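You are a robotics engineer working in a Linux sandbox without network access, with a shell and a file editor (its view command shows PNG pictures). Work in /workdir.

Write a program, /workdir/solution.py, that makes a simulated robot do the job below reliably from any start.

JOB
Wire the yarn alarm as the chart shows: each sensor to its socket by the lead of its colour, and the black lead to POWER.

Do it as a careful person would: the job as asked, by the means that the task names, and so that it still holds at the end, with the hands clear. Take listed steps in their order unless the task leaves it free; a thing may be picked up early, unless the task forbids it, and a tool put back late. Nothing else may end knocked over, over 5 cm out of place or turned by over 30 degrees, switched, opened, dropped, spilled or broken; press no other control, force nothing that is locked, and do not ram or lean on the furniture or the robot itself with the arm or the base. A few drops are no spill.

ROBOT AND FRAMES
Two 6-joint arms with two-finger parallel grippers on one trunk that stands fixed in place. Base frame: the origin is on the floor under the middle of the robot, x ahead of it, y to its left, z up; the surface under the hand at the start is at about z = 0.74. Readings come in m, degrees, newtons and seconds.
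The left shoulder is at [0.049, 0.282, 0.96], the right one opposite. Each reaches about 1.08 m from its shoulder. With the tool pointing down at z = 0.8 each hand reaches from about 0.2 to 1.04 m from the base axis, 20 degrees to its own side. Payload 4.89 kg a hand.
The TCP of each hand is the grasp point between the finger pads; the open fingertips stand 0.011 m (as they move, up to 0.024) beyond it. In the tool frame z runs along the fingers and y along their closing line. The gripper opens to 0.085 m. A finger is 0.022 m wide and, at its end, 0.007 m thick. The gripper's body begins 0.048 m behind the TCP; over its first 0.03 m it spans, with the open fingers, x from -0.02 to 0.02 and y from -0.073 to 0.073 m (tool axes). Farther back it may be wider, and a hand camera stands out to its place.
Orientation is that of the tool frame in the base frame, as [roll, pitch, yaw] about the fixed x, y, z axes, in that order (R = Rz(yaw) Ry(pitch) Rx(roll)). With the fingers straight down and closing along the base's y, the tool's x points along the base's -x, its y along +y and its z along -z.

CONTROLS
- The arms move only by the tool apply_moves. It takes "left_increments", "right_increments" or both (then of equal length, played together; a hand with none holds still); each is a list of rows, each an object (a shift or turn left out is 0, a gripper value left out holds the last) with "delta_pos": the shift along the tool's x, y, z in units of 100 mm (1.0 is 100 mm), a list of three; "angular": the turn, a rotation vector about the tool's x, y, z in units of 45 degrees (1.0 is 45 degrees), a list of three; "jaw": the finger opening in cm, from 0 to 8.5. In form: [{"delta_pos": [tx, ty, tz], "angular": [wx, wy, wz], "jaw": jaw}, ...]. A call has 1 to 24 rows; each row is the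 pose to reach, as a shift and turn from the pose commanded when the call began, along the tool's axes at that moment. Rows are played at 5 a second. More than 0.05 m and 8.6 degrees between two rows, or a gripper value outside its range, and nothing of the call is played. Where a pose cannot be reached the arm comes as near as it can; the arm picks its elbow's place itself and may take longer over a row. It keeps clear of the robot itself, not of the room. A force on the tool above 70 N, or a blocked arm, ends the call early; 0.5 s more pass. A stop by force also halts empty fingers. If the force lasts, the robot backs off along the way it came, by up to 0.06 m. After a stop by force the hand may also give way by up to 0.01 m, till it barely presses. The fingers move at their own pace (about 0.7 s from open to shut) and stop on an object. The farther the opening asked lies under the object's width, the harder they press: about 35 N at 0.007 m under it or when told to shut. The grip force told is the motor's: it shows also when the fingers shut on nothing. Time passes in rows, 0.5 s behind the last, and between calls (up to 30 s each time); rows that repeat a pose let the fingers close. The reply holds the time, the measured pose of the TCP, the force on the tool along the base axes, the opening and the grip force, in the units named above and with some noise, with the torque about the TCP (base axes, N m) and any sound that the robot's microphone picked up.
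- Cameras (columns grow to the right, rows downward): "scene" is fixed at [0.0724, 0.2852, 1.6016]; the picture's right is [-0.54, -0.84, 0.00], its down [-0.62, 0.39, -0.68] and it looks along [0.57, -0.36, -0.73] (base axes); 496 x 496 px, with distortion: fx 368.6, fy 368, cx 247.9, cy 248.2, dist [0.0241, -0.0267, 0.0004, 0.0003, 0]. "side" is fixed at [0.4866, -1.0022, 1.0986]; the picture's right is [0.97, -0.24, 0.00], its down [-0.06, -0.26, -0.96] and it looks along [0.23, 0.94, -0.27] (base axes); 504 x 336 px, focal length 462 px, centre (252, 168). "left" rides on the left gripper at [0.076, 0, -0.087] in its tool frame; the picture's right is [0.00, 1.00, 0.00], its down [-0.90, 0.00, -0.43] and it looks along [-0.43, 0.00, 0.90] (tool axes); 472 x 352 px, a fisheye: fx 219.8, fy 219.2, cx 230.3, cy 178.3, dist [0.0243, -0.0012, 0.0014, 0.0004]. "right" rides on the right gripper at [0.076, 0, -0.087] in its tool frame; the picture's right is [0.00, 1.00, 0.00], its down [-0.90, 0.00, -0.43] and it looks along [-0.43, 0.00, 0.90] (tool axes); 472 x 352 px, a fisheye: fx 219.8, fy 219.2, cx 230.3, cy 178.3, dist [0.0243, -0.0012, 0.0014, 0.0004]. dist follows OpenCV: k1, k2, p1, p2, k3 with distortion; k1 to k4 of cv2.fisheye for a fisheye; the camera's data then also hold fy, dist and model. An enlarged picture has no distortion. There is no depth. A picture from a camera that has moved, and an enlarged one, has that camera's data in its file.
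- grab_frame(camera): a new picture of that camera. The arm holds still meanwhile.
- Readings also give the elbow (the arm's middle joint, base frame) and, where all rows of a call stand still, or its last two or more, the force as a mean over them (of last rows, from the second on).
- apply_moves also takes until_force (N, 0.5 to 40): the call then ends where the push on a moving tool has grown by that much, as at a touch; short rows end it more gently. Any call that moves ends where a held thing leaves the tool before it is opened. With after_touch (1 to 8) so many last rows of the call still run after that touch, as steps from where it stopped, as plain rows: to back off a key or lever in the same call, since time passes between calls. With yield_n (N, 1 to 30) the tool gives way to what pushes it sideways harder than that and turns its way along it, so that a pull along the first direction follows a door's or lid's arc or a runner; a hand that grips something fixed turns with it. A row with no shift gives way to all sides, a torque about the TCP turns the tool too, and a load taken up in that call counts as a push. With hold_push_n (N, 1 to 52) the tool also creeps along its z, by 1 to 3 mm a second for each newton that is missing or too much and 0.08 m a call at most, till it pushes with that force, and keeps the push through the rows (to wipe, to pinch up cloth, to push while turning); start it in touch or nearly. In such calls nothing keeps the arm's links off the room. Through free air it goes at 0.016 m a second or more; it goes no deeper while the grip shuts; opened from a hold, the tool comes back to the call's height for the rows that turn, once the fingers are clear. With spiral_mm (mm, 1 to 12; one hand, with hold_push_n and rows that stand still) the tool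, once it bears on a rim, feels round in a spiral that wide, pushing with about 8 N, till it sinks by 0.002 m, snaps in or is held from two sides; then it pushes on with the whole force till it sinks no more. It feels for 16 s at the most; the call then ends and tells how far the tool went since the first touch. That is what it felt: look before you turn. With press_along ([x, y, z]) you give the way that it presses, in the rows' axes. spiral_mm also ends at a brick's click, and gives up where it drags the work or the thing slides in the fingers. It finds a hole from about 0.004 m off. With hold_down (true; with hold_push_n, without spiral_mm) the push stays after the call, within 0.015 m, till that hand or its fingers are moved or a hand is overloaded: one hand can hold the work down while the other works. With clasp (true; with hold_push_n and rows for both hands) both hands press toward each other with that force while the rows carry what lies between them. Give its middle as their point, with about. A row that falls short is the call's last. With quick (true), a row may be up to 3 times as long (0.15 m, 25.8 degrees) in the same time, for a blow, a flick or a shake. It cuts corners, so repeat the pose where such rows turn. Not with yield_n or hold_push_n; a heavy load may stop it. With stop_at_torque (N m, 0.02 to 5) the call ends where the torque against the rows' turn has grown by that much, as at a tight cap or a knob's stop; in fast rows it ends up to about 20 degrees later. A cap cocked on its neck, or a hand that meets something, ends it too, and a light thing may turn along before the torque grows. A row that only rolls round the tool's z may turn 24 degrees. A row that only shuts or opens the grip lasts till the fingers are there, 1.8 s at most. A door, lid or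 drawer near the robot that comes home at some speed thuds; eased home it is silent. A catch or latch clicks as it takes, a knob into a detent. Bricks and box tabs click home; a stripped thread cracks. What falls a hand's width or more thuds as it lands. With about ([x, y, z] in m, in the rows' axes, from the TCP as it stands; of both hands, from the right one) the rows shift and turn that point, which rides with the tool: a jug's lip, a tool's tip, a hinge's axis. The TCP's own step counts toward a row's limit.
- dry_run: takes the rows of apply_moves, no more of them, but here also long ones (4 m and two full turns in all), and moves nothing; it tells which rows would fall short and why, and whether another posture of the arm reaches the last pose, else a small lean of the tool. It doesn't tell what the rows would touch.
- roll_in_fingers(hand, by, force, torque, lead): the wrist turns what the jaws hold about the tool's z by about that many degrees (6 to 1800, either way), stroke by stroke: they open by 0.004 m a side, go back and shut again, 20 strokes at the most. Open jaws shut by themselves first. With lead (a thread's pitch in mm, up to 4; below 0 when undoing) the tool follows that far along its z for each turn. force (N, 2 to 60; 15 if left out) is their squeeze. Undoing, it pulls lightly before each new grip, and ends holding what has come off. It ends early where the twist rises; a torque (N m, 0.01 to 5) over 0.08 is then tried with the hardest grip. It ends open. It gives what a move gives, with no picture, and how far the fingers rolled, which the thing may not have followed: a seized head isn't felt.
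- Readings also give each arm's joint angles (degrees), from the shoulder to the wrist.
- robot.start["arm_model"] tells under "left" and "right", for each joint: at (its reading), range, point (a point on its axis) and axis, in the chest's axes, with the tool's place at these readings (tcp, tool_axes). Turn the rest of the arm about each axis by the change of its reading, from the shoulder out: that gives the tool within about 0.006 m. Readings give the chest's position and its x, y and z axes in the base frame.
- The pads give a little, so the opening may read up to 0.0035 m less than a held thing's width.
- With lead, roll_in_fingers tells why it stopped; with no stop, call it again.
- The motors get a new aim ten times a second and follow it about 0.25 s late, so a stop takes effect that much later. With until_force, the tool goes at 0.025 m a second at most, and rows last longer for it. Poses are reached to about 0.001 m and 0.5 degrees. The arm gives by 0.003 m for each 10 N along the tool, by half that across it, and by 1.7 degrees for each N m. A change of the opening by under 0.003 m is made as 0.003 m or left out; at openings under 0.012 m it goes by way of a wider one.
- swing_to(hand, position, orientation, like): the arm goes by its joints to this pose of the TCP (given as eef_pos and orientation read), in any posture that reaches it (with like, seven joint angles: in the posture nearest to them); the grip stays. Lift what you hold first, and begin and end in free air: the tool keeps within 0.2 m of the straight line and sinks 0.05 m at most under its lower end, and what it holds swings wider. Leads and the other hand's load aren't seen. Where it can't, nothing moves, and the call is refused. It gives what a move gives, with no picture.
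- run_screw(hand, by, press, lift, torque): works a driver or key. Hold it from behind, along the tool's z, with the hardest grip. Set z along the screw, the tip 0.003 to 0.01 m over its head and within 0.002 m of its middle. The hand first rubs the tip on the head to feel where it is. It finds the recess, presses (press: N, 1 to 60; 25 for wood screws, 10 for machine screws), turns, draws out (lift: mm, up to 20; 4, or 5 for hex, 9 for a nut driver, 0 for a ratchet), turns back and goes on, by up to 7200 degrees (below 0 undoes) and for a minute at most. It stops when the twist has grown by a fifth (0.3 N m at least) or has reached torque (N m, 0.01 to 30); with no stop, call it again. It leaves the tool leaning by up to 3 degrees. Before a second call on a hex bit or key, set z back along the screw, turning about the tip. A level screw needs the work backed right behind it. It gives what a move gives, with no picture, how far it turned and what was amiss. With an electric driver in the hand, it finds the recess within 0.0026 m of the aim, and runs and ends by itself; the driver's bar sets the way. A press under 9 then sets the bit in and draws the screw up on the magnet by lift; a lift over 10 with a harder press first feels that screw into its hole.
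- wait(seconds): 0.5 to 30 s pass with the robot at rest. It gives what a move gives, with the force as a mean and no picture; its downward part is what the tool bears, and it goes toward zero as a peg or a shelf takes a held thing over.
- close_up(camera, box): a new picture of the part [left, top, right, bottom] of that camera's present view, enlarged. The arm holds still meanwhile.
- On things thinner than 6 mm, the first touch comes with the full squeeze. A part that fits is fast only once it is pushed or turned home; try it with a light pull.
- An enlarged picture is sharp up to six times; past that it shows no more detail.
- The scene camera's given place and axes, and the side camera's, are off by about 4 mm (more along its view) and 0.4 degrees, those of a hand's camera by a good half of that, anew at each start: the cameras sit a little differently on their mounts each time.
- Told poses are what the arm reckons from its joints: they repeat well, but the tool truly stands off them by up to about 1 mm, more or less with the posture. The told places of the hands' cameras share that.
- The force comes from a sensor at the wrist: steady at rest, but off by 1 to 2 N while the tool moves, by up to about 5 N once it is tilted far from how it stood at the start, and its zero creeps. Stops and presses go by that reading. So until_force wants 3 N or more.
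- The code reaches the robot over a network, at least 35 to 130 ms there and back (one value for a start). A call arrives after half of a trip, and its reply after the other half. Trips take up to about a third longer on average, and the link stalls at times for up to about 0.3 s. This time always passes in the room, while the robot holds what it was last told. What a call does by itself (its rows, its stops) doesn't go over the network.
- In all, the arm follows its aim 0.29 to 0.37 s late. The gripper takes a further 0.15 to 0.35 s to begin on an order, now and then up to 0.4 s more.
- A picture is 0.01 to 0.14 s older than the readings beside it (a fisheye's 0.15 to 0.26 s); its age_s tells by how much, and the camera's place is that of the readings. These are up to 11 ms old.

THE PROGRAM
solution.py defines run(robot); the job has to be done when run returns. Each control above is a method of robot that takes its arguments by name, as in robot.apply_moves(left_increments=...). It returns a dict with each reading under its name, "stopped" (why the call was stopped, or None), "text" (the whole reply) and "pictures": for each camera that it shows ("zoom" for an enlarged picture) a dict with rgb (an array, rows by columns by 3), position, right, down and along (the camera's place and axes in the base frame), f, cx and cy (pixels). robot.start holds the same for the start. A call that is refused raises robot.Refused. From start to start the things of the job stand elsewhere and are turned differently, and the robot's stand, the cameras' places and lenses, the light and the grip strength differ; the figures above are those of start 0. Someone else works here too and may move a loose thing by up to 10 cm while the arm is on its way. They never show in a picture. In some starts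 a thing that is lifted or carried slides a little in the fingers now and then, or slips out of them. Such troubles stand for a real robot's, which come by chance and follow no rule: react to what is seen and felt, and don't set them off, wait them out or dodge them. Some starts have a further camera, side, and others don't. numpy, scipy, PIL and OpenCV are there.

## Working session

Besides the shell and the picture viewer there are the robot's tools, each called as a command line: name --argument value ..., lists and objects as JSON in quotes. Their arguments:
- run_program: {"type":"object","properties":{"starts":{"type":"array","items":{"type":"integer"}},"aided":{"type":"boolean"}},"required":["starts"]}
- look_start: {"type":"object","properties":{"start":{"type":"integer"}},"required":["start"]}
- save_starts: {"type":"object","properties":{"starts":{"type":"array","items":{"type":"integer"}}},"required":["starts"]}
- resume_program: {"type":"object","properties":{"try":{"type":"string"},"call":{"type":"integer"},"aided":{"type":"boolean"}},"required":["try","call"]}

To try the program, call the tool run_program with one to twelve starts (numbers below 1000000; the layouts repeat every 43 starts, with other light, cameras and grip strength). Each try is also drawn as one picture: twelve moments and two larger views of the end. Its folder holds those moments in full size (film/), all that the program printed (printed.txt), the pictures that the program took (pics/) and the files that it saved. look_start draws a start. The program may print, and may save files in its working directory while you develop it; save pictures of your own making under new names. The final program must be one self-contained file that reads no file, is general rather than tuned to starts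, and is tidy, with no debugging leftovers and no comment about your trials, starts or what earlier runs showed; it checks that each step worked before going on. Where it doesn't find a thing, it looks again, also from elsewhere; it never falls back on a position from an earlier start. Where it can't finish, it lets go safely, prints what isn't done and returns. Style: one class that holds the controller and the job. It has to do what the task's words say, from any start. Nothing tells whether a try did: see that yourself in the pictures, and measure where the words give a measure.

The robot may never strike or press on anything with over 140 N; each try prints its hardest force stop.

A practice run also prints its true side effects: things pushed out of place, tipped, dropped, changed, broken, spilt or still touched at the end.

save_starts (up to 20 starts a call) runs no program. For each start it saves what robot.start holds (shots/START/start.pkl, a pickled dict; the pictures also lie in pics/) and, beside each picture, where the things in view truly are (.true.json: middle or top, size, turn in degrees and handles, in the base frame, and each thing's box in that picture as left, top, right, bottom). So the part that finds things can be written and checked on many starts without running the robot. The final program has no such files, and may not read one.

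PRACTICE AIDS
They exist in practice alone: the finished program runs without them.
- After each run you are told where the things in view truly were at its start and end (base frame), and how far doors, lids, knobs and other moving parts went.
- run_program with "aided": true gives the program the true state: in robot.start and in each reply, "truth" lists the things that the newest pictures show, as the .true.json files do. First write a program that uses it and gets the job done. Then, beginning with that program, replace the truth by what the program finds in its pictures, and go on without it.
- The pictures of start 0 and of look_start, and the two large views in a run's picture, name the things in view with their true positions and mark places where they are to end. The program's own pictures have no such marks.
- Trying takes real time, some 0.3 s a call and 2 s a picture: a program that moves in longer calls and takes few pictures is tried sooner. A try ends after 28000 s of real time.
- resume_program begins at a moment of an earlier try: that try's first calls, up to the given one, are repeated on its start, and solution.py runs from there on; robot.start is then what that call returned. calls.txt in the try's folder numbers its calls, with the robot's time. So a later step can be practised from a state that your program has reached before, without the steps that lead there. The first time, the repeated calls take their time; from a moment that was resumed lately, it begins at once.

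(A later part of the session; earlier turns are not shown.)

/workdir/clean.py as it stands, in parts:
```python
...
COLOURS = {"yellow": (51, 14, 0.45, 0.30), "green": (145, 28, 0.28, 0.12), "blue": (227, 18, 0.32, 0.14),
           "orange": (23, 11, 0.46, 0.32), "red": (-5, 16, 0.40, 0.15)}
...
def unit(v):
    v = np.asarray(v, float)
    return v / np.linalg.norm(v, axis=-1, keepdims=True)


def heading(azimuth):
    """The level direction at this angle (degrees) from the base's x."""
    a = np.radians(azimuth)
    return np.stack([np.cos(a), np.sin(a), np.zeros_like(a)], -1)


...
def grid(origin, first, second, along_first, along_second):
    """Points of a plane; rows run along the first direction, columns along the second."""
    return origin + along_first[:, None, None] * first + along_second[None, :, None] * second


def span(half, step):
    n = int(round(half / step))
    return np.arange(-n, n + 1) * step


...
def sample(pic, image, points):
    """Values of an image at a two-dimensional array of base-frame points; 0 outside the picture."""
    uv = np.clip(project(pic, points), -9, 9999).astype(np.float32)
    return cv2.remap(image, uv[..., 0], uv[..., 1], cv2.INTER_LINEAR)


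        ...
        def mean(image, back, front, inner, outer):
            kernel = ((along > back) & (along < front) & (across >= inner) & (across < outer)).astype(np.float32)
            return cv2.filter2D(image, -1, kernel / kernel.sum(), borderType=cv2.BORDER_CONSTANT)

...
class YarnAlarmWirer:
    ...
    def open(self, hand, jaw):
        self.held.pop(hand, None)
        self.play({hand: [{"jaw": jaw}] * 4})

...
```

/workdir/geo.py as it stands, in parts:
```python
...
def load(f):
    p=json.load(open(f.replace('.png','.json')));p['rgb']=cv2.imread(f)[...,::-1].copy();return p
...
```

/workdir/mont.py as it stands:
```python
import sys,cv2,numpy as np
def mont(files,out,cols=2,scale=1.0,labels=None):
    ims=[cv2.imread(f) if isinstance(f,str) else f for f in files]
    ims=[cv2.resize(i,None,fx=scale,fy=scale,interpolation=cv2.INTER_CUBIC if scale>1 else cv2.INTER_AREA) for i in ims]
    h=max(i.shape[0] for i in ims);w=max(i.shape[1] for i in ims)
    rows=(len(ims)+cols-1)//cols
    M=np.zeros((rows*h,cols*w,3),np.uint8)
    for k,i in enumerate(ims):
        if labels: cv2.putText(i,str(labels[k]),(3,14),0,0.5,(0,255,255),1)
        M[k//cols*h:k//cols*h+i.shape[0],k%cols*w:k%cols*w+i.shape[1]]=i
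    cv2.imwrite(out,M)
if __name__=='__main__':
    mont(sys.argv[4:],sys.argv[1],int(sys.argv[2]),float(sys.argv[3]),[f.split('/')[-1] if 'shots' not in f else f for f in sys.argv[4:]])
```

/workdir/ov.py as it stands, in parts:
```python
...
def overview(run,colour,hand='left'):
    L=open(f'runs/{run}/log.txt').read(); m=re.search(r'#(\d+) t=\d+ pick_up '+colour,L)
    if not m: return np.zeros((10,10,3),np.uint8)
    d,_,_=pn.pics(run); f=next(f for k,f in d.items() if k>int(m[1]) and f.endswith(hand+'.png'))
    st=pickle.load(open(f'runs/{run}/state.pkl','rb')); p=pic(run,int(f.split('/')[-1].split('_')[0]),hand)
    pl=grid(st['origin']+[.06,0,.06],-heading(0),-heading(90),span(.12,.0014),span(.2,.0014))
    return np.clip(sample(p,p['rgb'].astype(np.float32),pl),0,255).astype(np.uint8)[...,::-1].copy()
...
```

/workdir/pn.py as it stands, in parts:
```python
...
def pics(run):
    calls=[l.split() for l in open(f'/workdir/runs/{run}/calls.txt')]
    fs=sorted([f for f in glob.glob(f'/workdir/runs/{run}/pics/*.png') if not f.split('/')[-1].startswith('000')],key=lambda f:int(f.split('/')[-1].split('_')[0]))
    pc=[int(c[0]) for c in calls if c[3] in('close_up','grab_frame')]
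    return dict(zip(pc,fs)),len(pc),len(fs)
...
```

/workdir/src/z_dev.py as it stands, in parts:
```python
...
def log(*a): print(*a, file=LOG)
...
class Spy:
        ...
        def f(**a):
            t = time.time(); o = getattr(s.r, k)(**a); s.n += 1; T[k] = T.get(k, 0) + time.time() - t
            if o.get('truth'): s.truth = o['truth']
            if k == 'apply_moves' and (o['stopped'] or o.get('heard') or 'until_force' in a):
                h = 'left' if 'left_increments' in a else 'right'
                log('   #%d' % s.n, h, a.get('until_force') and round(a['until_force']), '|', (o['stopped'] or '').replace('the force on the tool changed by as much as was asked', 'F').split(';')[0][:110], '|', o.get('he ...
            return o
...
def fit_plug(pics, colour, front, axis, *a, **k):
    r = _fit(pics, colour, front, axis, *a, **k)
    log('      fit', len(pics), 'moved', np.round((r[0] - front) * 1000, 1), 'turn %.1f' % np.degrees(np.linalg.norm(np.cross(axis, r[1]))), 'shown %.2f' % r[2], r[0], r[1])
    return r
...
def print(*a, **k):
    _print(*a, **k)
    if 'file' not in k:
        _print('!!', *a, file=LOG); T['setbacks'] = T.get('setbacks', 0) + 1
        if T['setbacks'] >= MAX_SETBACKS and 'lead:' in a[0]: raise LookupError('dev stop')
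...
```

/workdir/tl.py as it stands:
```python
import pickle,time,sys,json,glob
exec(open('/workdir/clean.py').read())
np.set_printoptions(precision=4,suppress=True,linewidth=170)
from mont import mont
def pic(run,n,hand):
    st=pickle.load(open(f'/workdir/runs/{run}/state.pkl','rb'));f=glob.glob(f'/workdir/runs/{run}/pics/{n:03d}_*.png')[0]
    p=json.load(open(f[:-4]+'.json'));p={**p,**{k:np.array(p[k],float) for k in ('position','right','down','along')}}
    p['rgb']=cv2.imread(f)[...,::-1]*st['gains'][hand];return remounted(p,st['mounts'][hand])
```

View /workdir/v/a.png

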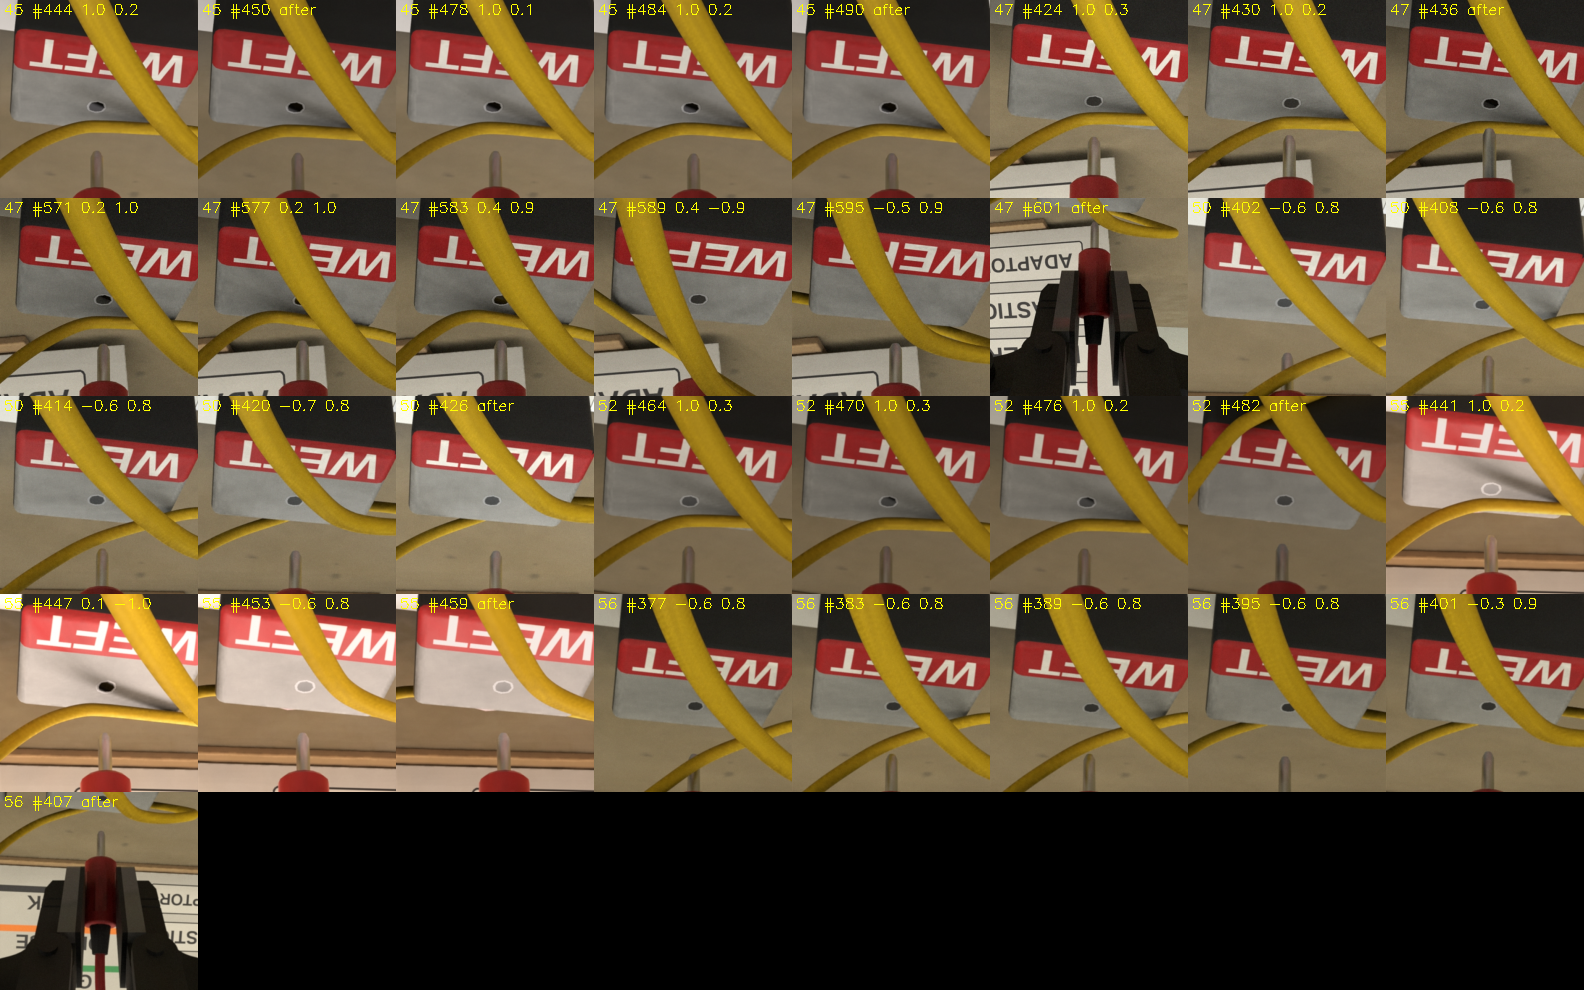

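```bash
cd /workdir && grep -A22 "#424 CABLE" runs/022_start47/log.txt | cut -c1-420; echo; grep -B12 -A3 "PECKS 20" runs/022_start53/log.txt | cut -c1-520; echo; for s in 48 50 55; do grep -B3 -A12 -m1 "press_shoulder" runs/022_start$s/log.txt | cut -c1-150; done
```

```text
   #424 CABLE ('red', 'sensor') [0.9634 0.2681 0.    ]
   #425 right 5 |  | None [0.8207, 0.1315, 0.8521] F [0.5, 0.6, 0.7] 0.0128
   #426 right 5 |  | None [0.8207, 0.1312, 0.8408] F [0.3, 0.1, 3.3] 0.0128
   #427 right 5 | stopped in row 5 (right hand): F | None [0.8284, 0.1341, 0.8405] F [1.4, 0.7, 2.8] 0.0128
   #430 CABLE ('red', 'sensor') [0.971 0.239 0.   ]
   #431 right 5 |  | None [0.8205, 0.1329, 0.8523] F [0.7, 0.3, 1.1] 0.0128
   #432 right 5 |  | None [0.8201, 0.1328, 0.8406] F [-0.1, 1.0, 3.3] 0.0128
   #433 right 5 |  | None [0.8756, 0.1452, 0.839] F [-0.5, 0.1, 0.6] 0.0128
      fit 1 moved [-0.4  0.1 -1.3] turn 0.9 shown 0.93 [0.8408 0.136  0.8199] [-0.0161 -0.003  -0.9999]
   #437 grip right [13.1 -0.3 33.8] ang 36.3 ok 0.0128 
#437 t=818 feel_into right ('red', 'sensor') 10.0
   PECKS 20 ('red', 'sensor') right [[-0.9, 4.9, -0.8], [-0.0, 0.2, -0.9], [-1.2, -0.4, -0.9], [1.5, 0.1, -0.9], [-1.7, 0.0, -1.1], [0.1, -0.9, -0.9], [2.4, 0.5, -1.0], [-2.5, -0.5, -1.0], [0.9, 1.0, -1.2], [-0.3, 0.7, -1.1], [3.5, 1.0, -0.9], [1.3, -1.2, -1.1], [-0.9, -1.2, -1.1], [-3.1, -0.2, -1.1], [2.6, -1.0, -1.3], [-1.4, 1.8, -1.1], [-3.8, -1.3, -1.0], [2.1, 1.5, -1.0], [-1.7, -1.4, -1.1], [3.7, -0.2, -1.4], [-
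!! red lead: the red plug does not find its sensor
#545 t=1006 take_other_end left red
      fit 2 moved [-5.4 -6.   7.3] turn 19.9 shown 1.00 [0.7986 0.235  0.8921] [ 0.0962  0.3438 -0.9341]
      fit 2 moved [-0.3 -0.2  0.3] turn 2.1 shown 1.00 [0.7983 0.2348 0.8924] [ 0.1294  0.3571 -0.9251]
      fit 1 moved [ 0.4 -0.4 -0.2] turn 0.3 shown 1.00 [0.7986 0.2345 0.8922] [ 0.1275  0.3533 -0.9268]
   #565 grip right [10.6 -0.6 31.4] ang 37.6 ok 0.0128 
#565 t=1048 plug_in_next red
   #571 CABLE ('red', 'sensor') [0.1868 0.9824 0.    ]
   #572 right 5 |  | None [0.8284, 0.1232, 0.85] F [0.1, 0.8, 0.8] 0.0128
   #573 right 5 |  | None [0.8287, 0.1231, 0.84] F [0.2, 0.2, 5.1] 0.0128
   #574 right 5 | stopped in row 6 (right hand): F | None [0.8304, 0.1358, 0.8362] F [0.0, 0.8, 0.5] 0.0128

#92 t=175 feel_into right ('yellow', 'sensor') 10.0
   PECKS 1 ('yellow', 'sensor') right [[-0.8, 5.3, 0.2], [-0.9, -0.3, -3.6]]
#104 t=196 push_home right ('yellow', 'sensor') 10.0
   #105 right 25 |  | snap [0.8284, 0.0161, 0.8205] F [-2.0, -1.4, 23.2] 0.0127
   push True front h 49.6
      fit 1 moved [-0.1  0.  -1.5] turn 0.3 shown 1.00 [0.8405 0.018  0.791 ] [-0.0039 -0.0025 -1.    ]
      fit 1 moved [-0.2  0.  -8.5] turn 0.3 shown 1.00 [0.8404 0.018  0.791 ] [-0.0047 -0.0031 -1.    ]
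   standing 0.5
#111 t=212 plug_in_next yellow
      fit 1 moved [-0.5 -0.6  0.6] turn 0.9 shown 0.96 [0.7281 0.0597 0.811 ] [-0.0134  0.0034 -0.9999]
   #116 grip left [ 3.3 -0.  35.2] ang 34.2 ok 0.0127 
#116 t=218 feel_into left ('yellow', 'socket') -10.0
   PECKS 20 ('yellow', 'socket') left [[1.1, 4.6, -0.3], [-0.5, -0.1, -0.3], [1.9, -0.4, 0.8], [0.9, 0.4, 0.7], [-1.6, 0.7, 0.7], [0.7, -1.0, 0.8], [-2.0, 0.1, 0.6], [0.0, 0.5, 0.6], [3.6, -0.8, 0.8], [-3.5, 1.6, 0.6], [-0.7, -0.8, 0.7], [-2.8, 0.1, 0.7], [2.9, 0.7, 0.9], [-0.3, 1.1, 0.6], [2.2, -1.4, 0.6], [-3.8, 0.6, 0.6], [1.5, 0.9, 0.6], [-1.6, 1.4, 0.6], [-1.8, -0.9, 0.6], [4.4, 0.3, 0.7], [0.5, -2.0, 0.6]]
!! yellow lead: the yellow plug does not find its socket
#202 t=358 unplug ('yellow', 'sensor')
#202 t=358 come_to ('yellow', 'sensor')

#204 t=371 push_home right ('green', 'socket') 10.0
   #205 right 25 | stopped in row 13 (right hand): F | None [0.7711, -0.118, 0.8179] F [0.0, -0.8, 3.2] 0.0129
   push False front h 47.2
#206 t=376 press_shoulder right ('green', 'socket') 10.0
   #209 right 32 | stopped in row 14 (right hand): F | None [0.774, -0.1169, 0.84] F [-1.1, -1.5, 3.2] 0.0059
   push False False
      fit 1 moved [-0.3  0.6  2.6] turn 0.9 shown 1.00 [ 0.7795 -0.1152  0.7842] [-0.0151 -0.0017 -0.9999]
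      fit 1 moved [-0.4  0.5 -4.3] turn 0.8 shown 1.00 [ 0.7794 -0.1153  0.7843] [-0.0143 -0.0037 -0.9999]
   standing 4.6
#212 t=390 press_shoulder right ('green', 'socket') 10.0
   #215 right 32 | stopped in row 15 (right hand): F | snap [0.7747, -0.1166, 0.8397] F [1.0, -1.2, 4.0] 0.0056
   push True False
      fit 1 moved [-0.4  0.4 -1.3] turn 1.1 shown 1.00 [ 0.7794 -0.1153  0.7803] [-0.0159 -0.0102 -0.9998]
      fit 1 moved [-0.4  0.4 -8.2] turn 1.0 shown 1.00 [ 0.7793 -0.1153  0.7804] [-0.0144 -0.0093 -0.9999]
   standing 0.7
#220 t=407 pick_up blue
#77 t=153 push_home right ('yellow', 'sensor') 10.0
   #78 right 25 | stopped in row 15 (right hand): F | None [0.7787, 0.0158, 0.8261] F [0.8, -0.2, 2.3] 0.0127
   push False front h 54.5
#79 t=158 press_shoulder right ('yellow', 'sensor') 10.0
   #82 right 32 | stopped in row 17 (right hand): F | snap [0.7855, 0.0174, 0.8488] F [-3.8, -0.6, 3.0] 0.0053
   push True False
      fit 1 moved [-0.3 -0.  -1.2] turn 1.0 shown 1.00 [0.7903 0.018  0.7913] [-0.0164 -0.0036 -0.9999]
      fit 1 moved [-0.4 -0.  -8.1] turn 1.0 shown 1.00 [0.7902 0.018  0.7913] [-0.0175 -0.0026 -0.9998]
   standing 0.8
#87 t=176 plug_in_next yellow
      fit 1 moved [-0.2 -0.8 -0.3] turn 0.3 shown 0.96 [0.6786 0.0592 0.81  ] [-0.0032  0.0098 -0.9999]
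   #92 grip left [ 3.5  0.1 35.6] ang 34.9 ok 0.0127 
#92 t=183 feel_into left ('yellow', 'socket') -10.0
   PECKS 1 ('yellow', 'socket') left [[1.2, 5.1, -0.2], [0.3, -0.3, -2.8]]
#100 t=198 push_home left ('yellow', 'socket') -10.0
   #101 left 25 |  | snap [0.6612, 0.0628, 0.8116] F [-2.7, 3.3, 24.3] 0.0127
#422 t=752 push_home right ('red', 'sensor') 10.0
   #423 right 25 |  | None [0.774, 0.0835, 0.8192] F [0.0, 0.2, 20.4] 0.0128
   push False front h 49.8
#425 t=760 press_shoulder right ('red', 'sensor') 10.0
   #428 right 32 | stopped in row 15 (right hand): F | snap [0.7859, 0.086, 0.8533] F [-0.2, -0.3, 6.6] 0.0036
   push True False
      fit 1 moved [-0.1  0.1  2.4] turn 0.6 shown 1.00 [0.7916 0.0876 0.7948] [-0.0095 -0.0042 -0.9999]
      fit 1 moved [-0.3  0.1 -4.5] turn 0.6 shown 1.00 [0.7914 0.0876 0.7949] [-0.0102 -0.0032 -0.9999]
   standing 4.4
#431 t=773 draw_out right ('red', 'sensor') 10.0 0.004394915906800412
   #432 right 6 |  | None [0.767, 0.0823, 0.8644] F [0.7, 0.5, 0.5] 0.024
   #433 right 6 |  | None [0.783, 0.0857, 0.828] F [0.2, 0.5, 0.8] 0.024
   #435 right None |  | pop [0.7832, 0.0858, 0.8677] F [0.7, 0.4, -0.5] 0.0128
      fit 1 moved [-0.4  1.4 -0.9] turn 0.4 shown 1.00 [0.7915 0.0886 0.8334] [-0.0091 -0.0082 -0.9999]
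   #436 grip right [12.8  1.4 32.9] ang 35.9 ok 0.0128 
!! red lead: the red plug does not go home in its sensor
```

```bash
cd /workdir && python3 - <<'E'
import sys,re,pn
from tl import *
ims=[];lab=[]
for d in sorted(glob.glob('runs/022_start*'))+sorted(glob.glob('runs/020_start*')):
    run=d.split('/')[-1]; L=open(f'runs/{run}/log.txt').read(); m=re.search(r'#(\d+) t=\d+ pick_up yellow',L)
    dd,_,_=pn.pics(run); f=next(f for k,f in dd.items() if k>int(m[1]) and f.endswith('right.png'))
    st=pickle.load(open(f'runs/{run}/state.pkl','rb')); p=pic(run,int(f.split('/')[-1].split('_')[0]),'right')
    pl=grid(st['origin']+[.08,-.32,0],-heading(0),-heading(90),span(.22,.0014),span(.2,.0014))
    ims.append(np.clip(sample(p,p['rgb'].astype(np.float32),pl),0,255).astype(np.uint8)[...,::-1].copy());lab.append(run)
mont(ims,'v/a.png',7,.85,lab)
E
```

```text
(no output)
```

View /workdir/v/a.png

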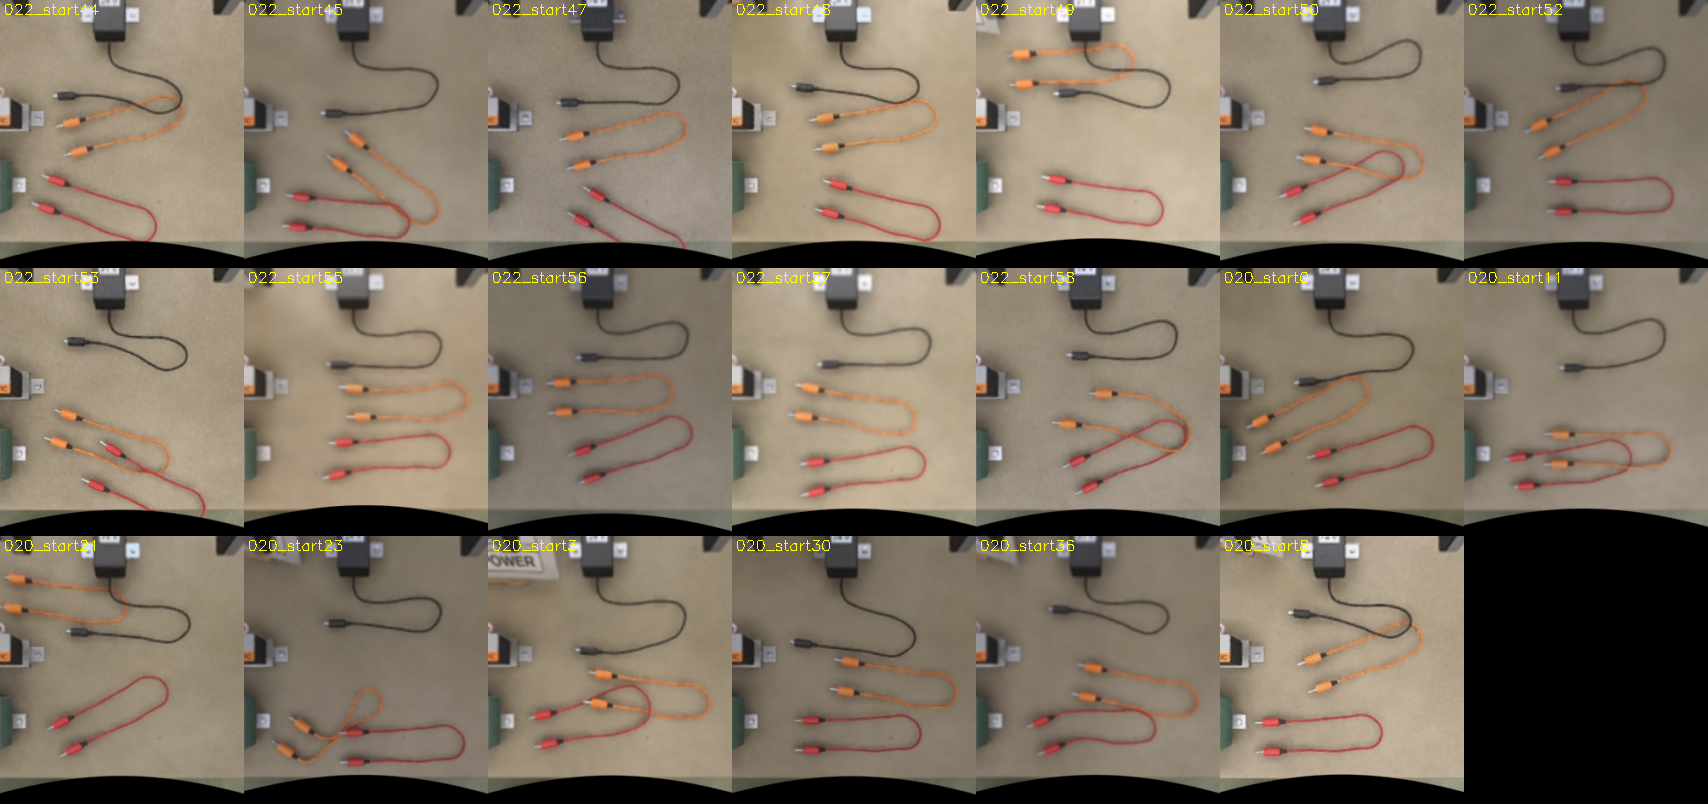

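```bash
cd /workdir && cat > t_tilt.py <<'E'
import sys,re,pn,ast
from tl import *
from multiprocessing import Pool
def cases(run):
    L=open(f'runs/{run}/log.txt').read().split('\n'); d,_,_=pn.pics(run); out=[]
    for i,l in enumerate(L):
        m=re.match(r"\s+#(\d+) grip (\w+) \[(.*?)\] ang (\S+)",l)
        if m and 'feel_into' in L[i+1]:
            key=ast.literal_eval(re.search(r"\(.*\)",L[i+1])[0]); az=float(L[i+1].split()[-1])
            f=re.findall(r"\[(.*?)\]",L[i-1]); P=re.search(r"(\[\[.*\]\])",L[i+2])
            out.append((run,int(m[1]),m[2],key,az,np.array(f[1].split(),float),np.array(f[2].split(),float),np.array(ast.literal_eval(P[1])),int(d[int(m[1])].split('/')[-1].split('_')[0])))
    return out
def one(c):
    run,n,hand,key,az,front,axis,P,k=c; p=pic(run,k,hand); y=p['right']; y=unit(y-axis*(y@axis)); fr=np.stack([np.cross(y,axis),y,axis],1)
    r=[]
    for td in (.015,.3):
        f,a,s=fit_plug([p],key[0],front,axis,[.0004,.001,.002],[.008,td,.008],reach=.003,frame=fr)
        f,a,s=fit_plug([p],key[0],f,a,[.0004,.001,.002],[.008,td,.008],reach=.003,frame=fr)
        r+=[np.degrees(a@heading(az)),((f+a*.014)-(front+axis*.014))@heading(az)*1000,s]
    return (run,n,hand,key,len(P)-1,P[0,2],P[-1]@heading(az),*r)
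if __name__=='__main__':
    C=[c for d in sorted(glob.glob(f'runs/{sys.argv[1]}_start*')) for c in cases(d.split('/')[-1])]
    R=Pool(4).map(one,C); pickle.dump(R,open('tilt.pkl','wb'))
    for col in (*COLOURS,'black'):
        A=np.array([r[4:] for r in R if r[3][0]==col and r[4]<20]); print(col,len(A),'tilt mean/sd',A[:,6].mean().round(1),A[:,6].std().round(1),'hole along',A[:,2].mean().round(2),A[:,2].std().round(2),'corr',np.corrcoef(A[:,7],A[:,2])[0,1].round(2),'flat',A[:,1].mean().round(2),A[:,1].std().round(2),'shown',A[:,5].min().round(2),A[:,8].min().round(2))
    for r in R:
        if r[4]>2 or abs(r[10])>5: print(r[:5],np.round(r[5:],2))
E
nproc; time python3 t_tilt.py 022
```

```text
2
yellow 29 tilt mean/sd -0.8 1.9 hole along 0.1 0.82 corr -0.08 flat -0.18 0.35 shown 0.93 0.96
green 24 tilt mean/sd -4.8 1.9 hole along 0.06 0.72 corr -0.45 flat 0.22 0.29 shown 0.93 0.93
blue 24 tilt mean/sd -4.7 4.9 hole along 0.14 0.76 corr -0.26 flat 0.15 0.39 shown 0.25 0.25
orange 24 tilt mean/sd -0.6 2.4 hole along -0.14 0.94 corr -0.22 flat -0.07 0.43 shown 0.93 0.93
red 34 tilt mean/sd -2.4 2.7 hole along 0.06 0.8 corr -0.73 flat 0.23 0.4 shown 0.96 0.96
black 11 tilt mean/sd 4.5 17.1 hole along -0.0 0.37 corr -0.04 flat 0.15 0.8 shown 0.59 0.59
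('022_start44', 89, 'left', ('yellow', 'socket'), 4) [-0.6   1.78  0.35  0.1   1.    1.03  0.39  1.  ]
('022_start44', 179, 'right', ('green', 'socket'), 1) [ 0.2   0.79 -0.88 -0.3   0.96 -6.17 -2.67  1.  ]
('022_start44', 314, 'right', ('orange', 'sensor'), 3) [ 0.1   1.2  -0.26 -0.03  1.   -0.54 -0.15  1.  ]
('022_start45', 92, 'right', ('yellow', 'sensor'), 4) [ 0.1  -0.96  0.23  0.1   0.96  0.97  0.42  0.96]
('022_start45', 570, 'right', ('black', 'socket'), 2) [ 1.2  -0.81  0.09  0.01  0.77 28.41 13.3   0.95]
('022_start47', 176, 'right', ('green', 'socket'), 1) [ 0.3  -0.59 -1.05 -0.34  0.96 -5.84 -2.47  1.  ]
('022_start47', 233, 'left', ('blue', 'sensor'), 3) [ 0.3  -0.98 -0.33 -0.12  1.   -1.36 -0.55  1.  ]
('022_start47', 264, 'right', ('blue', 'socket'), 1) [ 0.2   0.1  -1.09 -0.34  1.   -5.58 -2.33  1.  ]
('022_start47', 437, 'right', ('red', 'sensor'), 20) [ -0.8   -2.26  -2.61  -1.11   0.93 -28.75 -13.17   0.96]
('022_start47', 620, 'left', ('red', 'socket'), 1) [-0.3   1.6  -1.52 -0.61  1.   -9.75 -4.26  1.  ]
('022_start47', 676, 'right', ('black', 'socket'), 1) [-0.4   0.01  0.1  -0.01  0.59 13.96  6.5   0.59]
('022_start48', 280, 'right', ('blue', 'socket'), 1) [-0.1   1.1  -0.61 -0.24  1.   -5.65 -2.51  1.  ]
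('022_start48', 463, 'left', ('orange', 'socket'), 1) [-0.2  -0.5  -0.49 -0.25  1.   -6.19 -2.82  1.  ]
('022_start49', 152, 'left', ('green', 'sensor'), 1) [ 0.2  -0.08 -0.93 -0.33  1.   -5.45 -2.35  1.  ]
('022_start49', 172, 'right', ('green', 'socket'), 1) [ 0.5   0.17 -1.06 -0.45  1.   -5.48 -2.37  1.  ]
('022_start49', 410, 'left', ('red', 'socket'), 1) [-0.4   1.4  -0.62 -0.3   0.96 -6.56 -2.97  1.  ]
('022_start49', 454, 'right', ('black', 'socket'), 1) [  0.2    0.06   0.33   0.11   0.95 -10.12  -4.83   0.95]
('022_start50', 248, 'right', ('blue', 'socket'), 5) [  0.4    1.9   -1.24  -0.49   0.96 -19.89  -9.11   1.  ]
('022_start50', 450, 'left', ('red', 'socket'), 4) [ 0.6  -1.3   0.21  0.11  1.    0.72  0.32  1.  ]
('022_start50', 504, 'right', ('black', 'socket'), 1) [ 0.8   0.14  0.4   0.02  1.   22.05 10.19  1.  ]
('022_start52', 71, 'right', ('yellow', 'sensor'), 5) [ 0.   -1.56  0.53  0.28  1.    3.1   1.4   1.  ]
('022_start52', 205, 'right', ('green', 'socket'), 3) [ 0.1  -1.   -1.13 -0.28  1.   -6.04 -2.45  1.  ]
('022_start52', 294, 'right', ('blue', 'socket'), 3) [ 0.3  -1.4  -0.05 -0.02  1.   -1.86 -0.84  1.  ]
('022_start52', 557, 'right', ('black', 'socket'), 1) [ 1.1   0.17  0.11  0.02  0.91 24.96 11.67  1.  ]
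('022_start53', 116, 'left', ('yellow', 'socket'), 20) [ -0.3    0.84  -2.39  -1.05   0.96 -14.72  -6.6    1.  ]
('022_start53', 322, 'left', ('green', 'sensor'), 1) [-0.1   0.3  -1.37 -0.46  1.   -6.48 -2.73  1.  ]
('022_start53', 342, 'right', ('green', 'socket'), 1) [ 0.3   0.7  -0.81 -0.32  1.   -5.45 -2.37  1.  ]
('022_start53', 399, 'left', ('blue', 'sensor'), 1) [-0.6   0.49 -1.17 -0.52  1.   -5.2  -2.26  1.  ]
('022_start53', 577, 'left', ('red', 'socket'), 2) [ -0.7    2.4   -0.97  -0.41   0.96 -10.45  -4.7    1.  ]
('022_start53', 626, 'right', ('black', 'socket'), 1) [-1.    0.27  0.03  0.1   0.95  5.63  2.73  0.82]
('022_start55', 170, 'right', ('green', 'socket'), 1) [ 0.5   0.19 -1.59 -0.45  1.   -8.34 -3.46  1.  ]
('022_start55', 225, 'left', ('blue', 'sensor'), 1) [  0.1    0.18  -0.22   0.05   0.25 -14.48  -6.68   0.25]
('022_start55', 245, 'right', ('blue', 'socket'), 1) [ 0.7   0.   -1.04 -0.44  0.96 -6.35 -2.78  0.96]
('022_start55', 345, 'left', ('orange', 'socket'), 4) [ 0.3  -1.93  0.26  0.16  1.    1.35  0.64  1.  ]
('022_start56', 219, 'left', ('blue', 'sensor'), 1) [  0.9   -0.13  -0.1    0.07   0.29 -12.74  -5.9    0.29]
('022_start56', 316, 'left', ('orange', 'socket'), 3) [ 0.2  -2.07 -0.04  0.01  1.   -0.67 -0.27  1.  ]
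('022_start56', 427, 'left', ('red', 'socket'), 3) [ 0.2  -1.6  -0.03  0.02  1.   -0.45 -0.16  1.  ]
('022_start56', 476, 'right', ('black', 'socket'), 1) [  0.6   -0.3   -0.1    0.15   0.95 -34.81 -16.19   0.77]
('022_start57', 94, 'right', ('yellow', 'sensor'), 4) [-0.   -1.22 -0.97 -0.45  1.   -4.7  -2.05  1.  ]
('022_start57', 127, 'left', ('yellow', 'socket'), 3) [-0.7   1.65 -0.28 -0.18  1.   -1.9  -0.89  1.  ]
('022_start57', 211, 'right', ('green', 'socket'), 1) [-0.1  -0.69 -1.06 -0.37  0.96 -6.3  -2.71  1.  ]
('022_start57', 361, 'right', ('yellow', 'sensor'), 5) [ 0.3  -0.42 -0.47 -0.2   1.   -2.82 -1.23  1.  ]
('022_start58', 167, 'right', ('green', 'socket'), 3) [ -0.     1.74  -1.61  -0.53   0.96 -10.61  -4.59   0.96]
('022_start58', 230, 'left', ('blue', 'sensor'), 3) [0.6  1.44 0.53 0.41 0.89 6.38 3.09 0.93]
real	0m13.896s
user	0m21.126s
sys	0m2.990s
```

```bash
cd /workdir && cat build.sh && wc -l src/*.py && cat src/a_head.py src/b_geo.py
```

```text
#!/bin/bash
cd /workdir; cat src/a_head.py src/b_geo.py src/c_vis.py src/d_ctl.py src/e_job.py > clean.py
if [ "$1" = clean ]; then cp clean.py solution.py; else cat clean.py src/z_dev.py $1 > solution.py; fi
python3 -m py_compile solution.py && wc -l solution.py
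   46 src/a_head.py
   70 src/b_geo.py
  270 src/c_vis.py
  307 src/d_ctl.py
  513 src/e_job.py
    9 src/x1.py
   88 src/z_dev.py
 1303 total
"""Wire the yarn alarm as its chart shows.

The hand cameras find the sensors, the sockets and the chart, and the chart is read by matching its
numerals with those on the alarm box. Each lead is picked up by one plug; the other hand takes the
plug that then hangs below, and both plugs are pushed home, one after the other.
"""
from itertools import product

import cv2
import numpy as np
from scipy.linalg import block_diag
from scipy.optimize import least_squares, linear_sum_assignment, minimize
from scipy.spatial.transform import Rotation

UP = np.array([0.0, 0.0, 1.0])
HANDS = ("left", "right")
SIDE = {"left": 1.0, "right": -1.0}
OTHER = {"left": "right", "right": "left"}

# Colours of the leads: hue and its tolerance (degrees), least saturation of a lead and of small print.
COLOURS = {"yellow": (51, 14, 0.45, 0.30), "green": (145, 28, 0.28, 0.12), "blue": (227, 18, 0.32, 0.14),
           "orange": (23, 11, 0.46, 0.32), "red": (-5, 16, 0.40, 0.15)}
TABLE_TINT = (1.08, 1.0, 0.875)

# Sizes of the parts (m). A plug's place is the front of its barrel; its axis points along the pin.
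BARREL_LENGTH, BARREL_RADIUS = 0.026, 0.0064
OUTLINE_STEPS = np.array([2, 3.5, 7, 10, 13, 16, 19, 23.5]) / 1000  # where its sides are measured
PIN_LENGTH, POWER_PIN_LENGTH, CABLE_RADIUS = 0.014, 0.0095, 0.002
SOCKET_PITCH, SENSOR_PITCH, ROW_GAP = 0.044, 0.068, 0.112
BOX_HEIGHT, SENSOR_HEIGHT, LABEL_TO_HOLE = 0.040, 0.050, 0.019
CHART_LEAN, CHART_ROWS, CHART_LINE = 30.0, 0.23 - 0.038 * np.arange(6), 0.17
CHART_NUMERALS, CHART_WIDTH, CHART_HEIGHT = 0.135, 0.43, 0.31

# The gripper (tool axes) and how it works.
PAD_HALF_WIDTH, PAD_END = 0.011, 0.024
SIGHT = np.array([-0.1, 0.0, 1.0])  # where a hand camera sees past its own fingers
PLUG_LEAN = 35.0  # angle between the fingers and a held plug, so that the camera sees the pin
HANGING_LEAN = 38.0  # the same for a hanging plug, whose cable has to clear the back of the gripper
TABLE_HEIGHT, SAFE_HEIGHT = 0.74, 0.25  # the safe height over the table clears the finished leads
HANG_LENGTH, HANG_HEIGHT = 0.355, 0.15  # a hanging plug: how far under the held one, and over the table
CAPTURE = 0.001  # a pin slips into its hole from this far off
HOME = 0.0024  # a plug is home if its barrel is seen no higher than this over the hole
SETBACKS = 8  # after so many, a lead is left till the others are done

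# Grasps of a lying plug: the fingers' lean (degrees), toward its pin (1) or its cable (-1), and a cost.
GRASPS = ((90 - PLUG_LEAN, 1, 0.0), (49, 1, 0.5), (25, 1, 3.0), (0, 1, 3.2), (0, -1, 3.4), (25, -1, 3.4), (45, -1, 3.6))

# ---------------------------------------------------------------------------------------- geometry

def unit(v):
    v = np.asarray(v, float)
    return v / np.linalg.norm(v, axis=-1, keepdims=True)


def heading(azimuth):
    """The level direction at this angle (degrees) from the base's x."""
    a = np.radians(azimuth)
    return np.stack([np.cos(a), np.sin(a), np.zeros_like(a)], -1)


def azimuth_of(v):
    return float(np.degrees(np.arctan2(v[1], v[0])))


def leaning(azimuth, lean):
    """Tool axes: fingers down and leaning toward the azimuth, the camera on the side they come from."""
    ahead, t = heading(azimuth), np.radians(lean)
    z, x = ahead * np.sin(t) - UP * np.cos(t), -ahead * np.cos(t) - UP * np.sin(t)
    return np.stack([x, np.cross(z, x), z], 1)


def turn_between(a, b):
    """The shortest rotation that takes direction a to direction b."""
    return Rotation.align_vectors([b], [a])[0].as_matrix()


def grid(origin, first, second, along_first, along_second):
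    """Points of a plane; rows run along the first direction, columns along the second."""
    return origin + along_first[:, None, None] * first + along_second[None, :, None] * second


def span(half, step):
    n = int(round(half / step))
    return np.arange(-n, n + 1) * step


def project(pic, points):
    """Pixels of base-frame points in a hand camera's picture, fisheye or enlarged."""
    d = np.asarray(points, float) - pic["position"]
    x, y, z = d @ pic["right"], d @ pic["down"], d @ pic["along"]
    if pic.get("model") == "fisheye":
        r = np.hypot(x, y) + 1e-12
        t = np.arctan2(r, z)
        scale = t * np.polyval([*pic["dist"][::-1], 1.0], t * t) / r
    else:
        scale = 1 / np.maximum(z, 1e-6)
    return np.stack([pic["f"] * x * scale + pic["cx"], pic.get("fy", pic["f"]) * y * scale + pic["cy"]], -1)


def in_view(pic, points):
    uv = project(pic, points)
    return np.all((uv >= 0) & (uv <= np.array(pic["rgb"].shape[1::-1]) - 1), -1)


def sample(pic, image, points):
    """Values of an image at a two-dimensional array of base-frame points; 0 outside the picture."""
    uv = np.clip(project(pic, points), -9, 9999).astype(np.float32)
    return cv2.remap(image, uv[..., 0], uv[..., 1], cv2.INTER_LINEAR)


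def remounted(pic, error):
    """The picture with its camera shifted and turned by an error of its mount (camera axes)."""
    axes = np.stack([pic["right"], pic["down"], pic["along"]], 1)
    right, down, along = (axes @ Rotation.from_rotvec(error[3:]).as_matrix()).T
    return {**pic, "position": pic["position"] + axes @ error[:3], "right": right, "down": down, "along": along}
```

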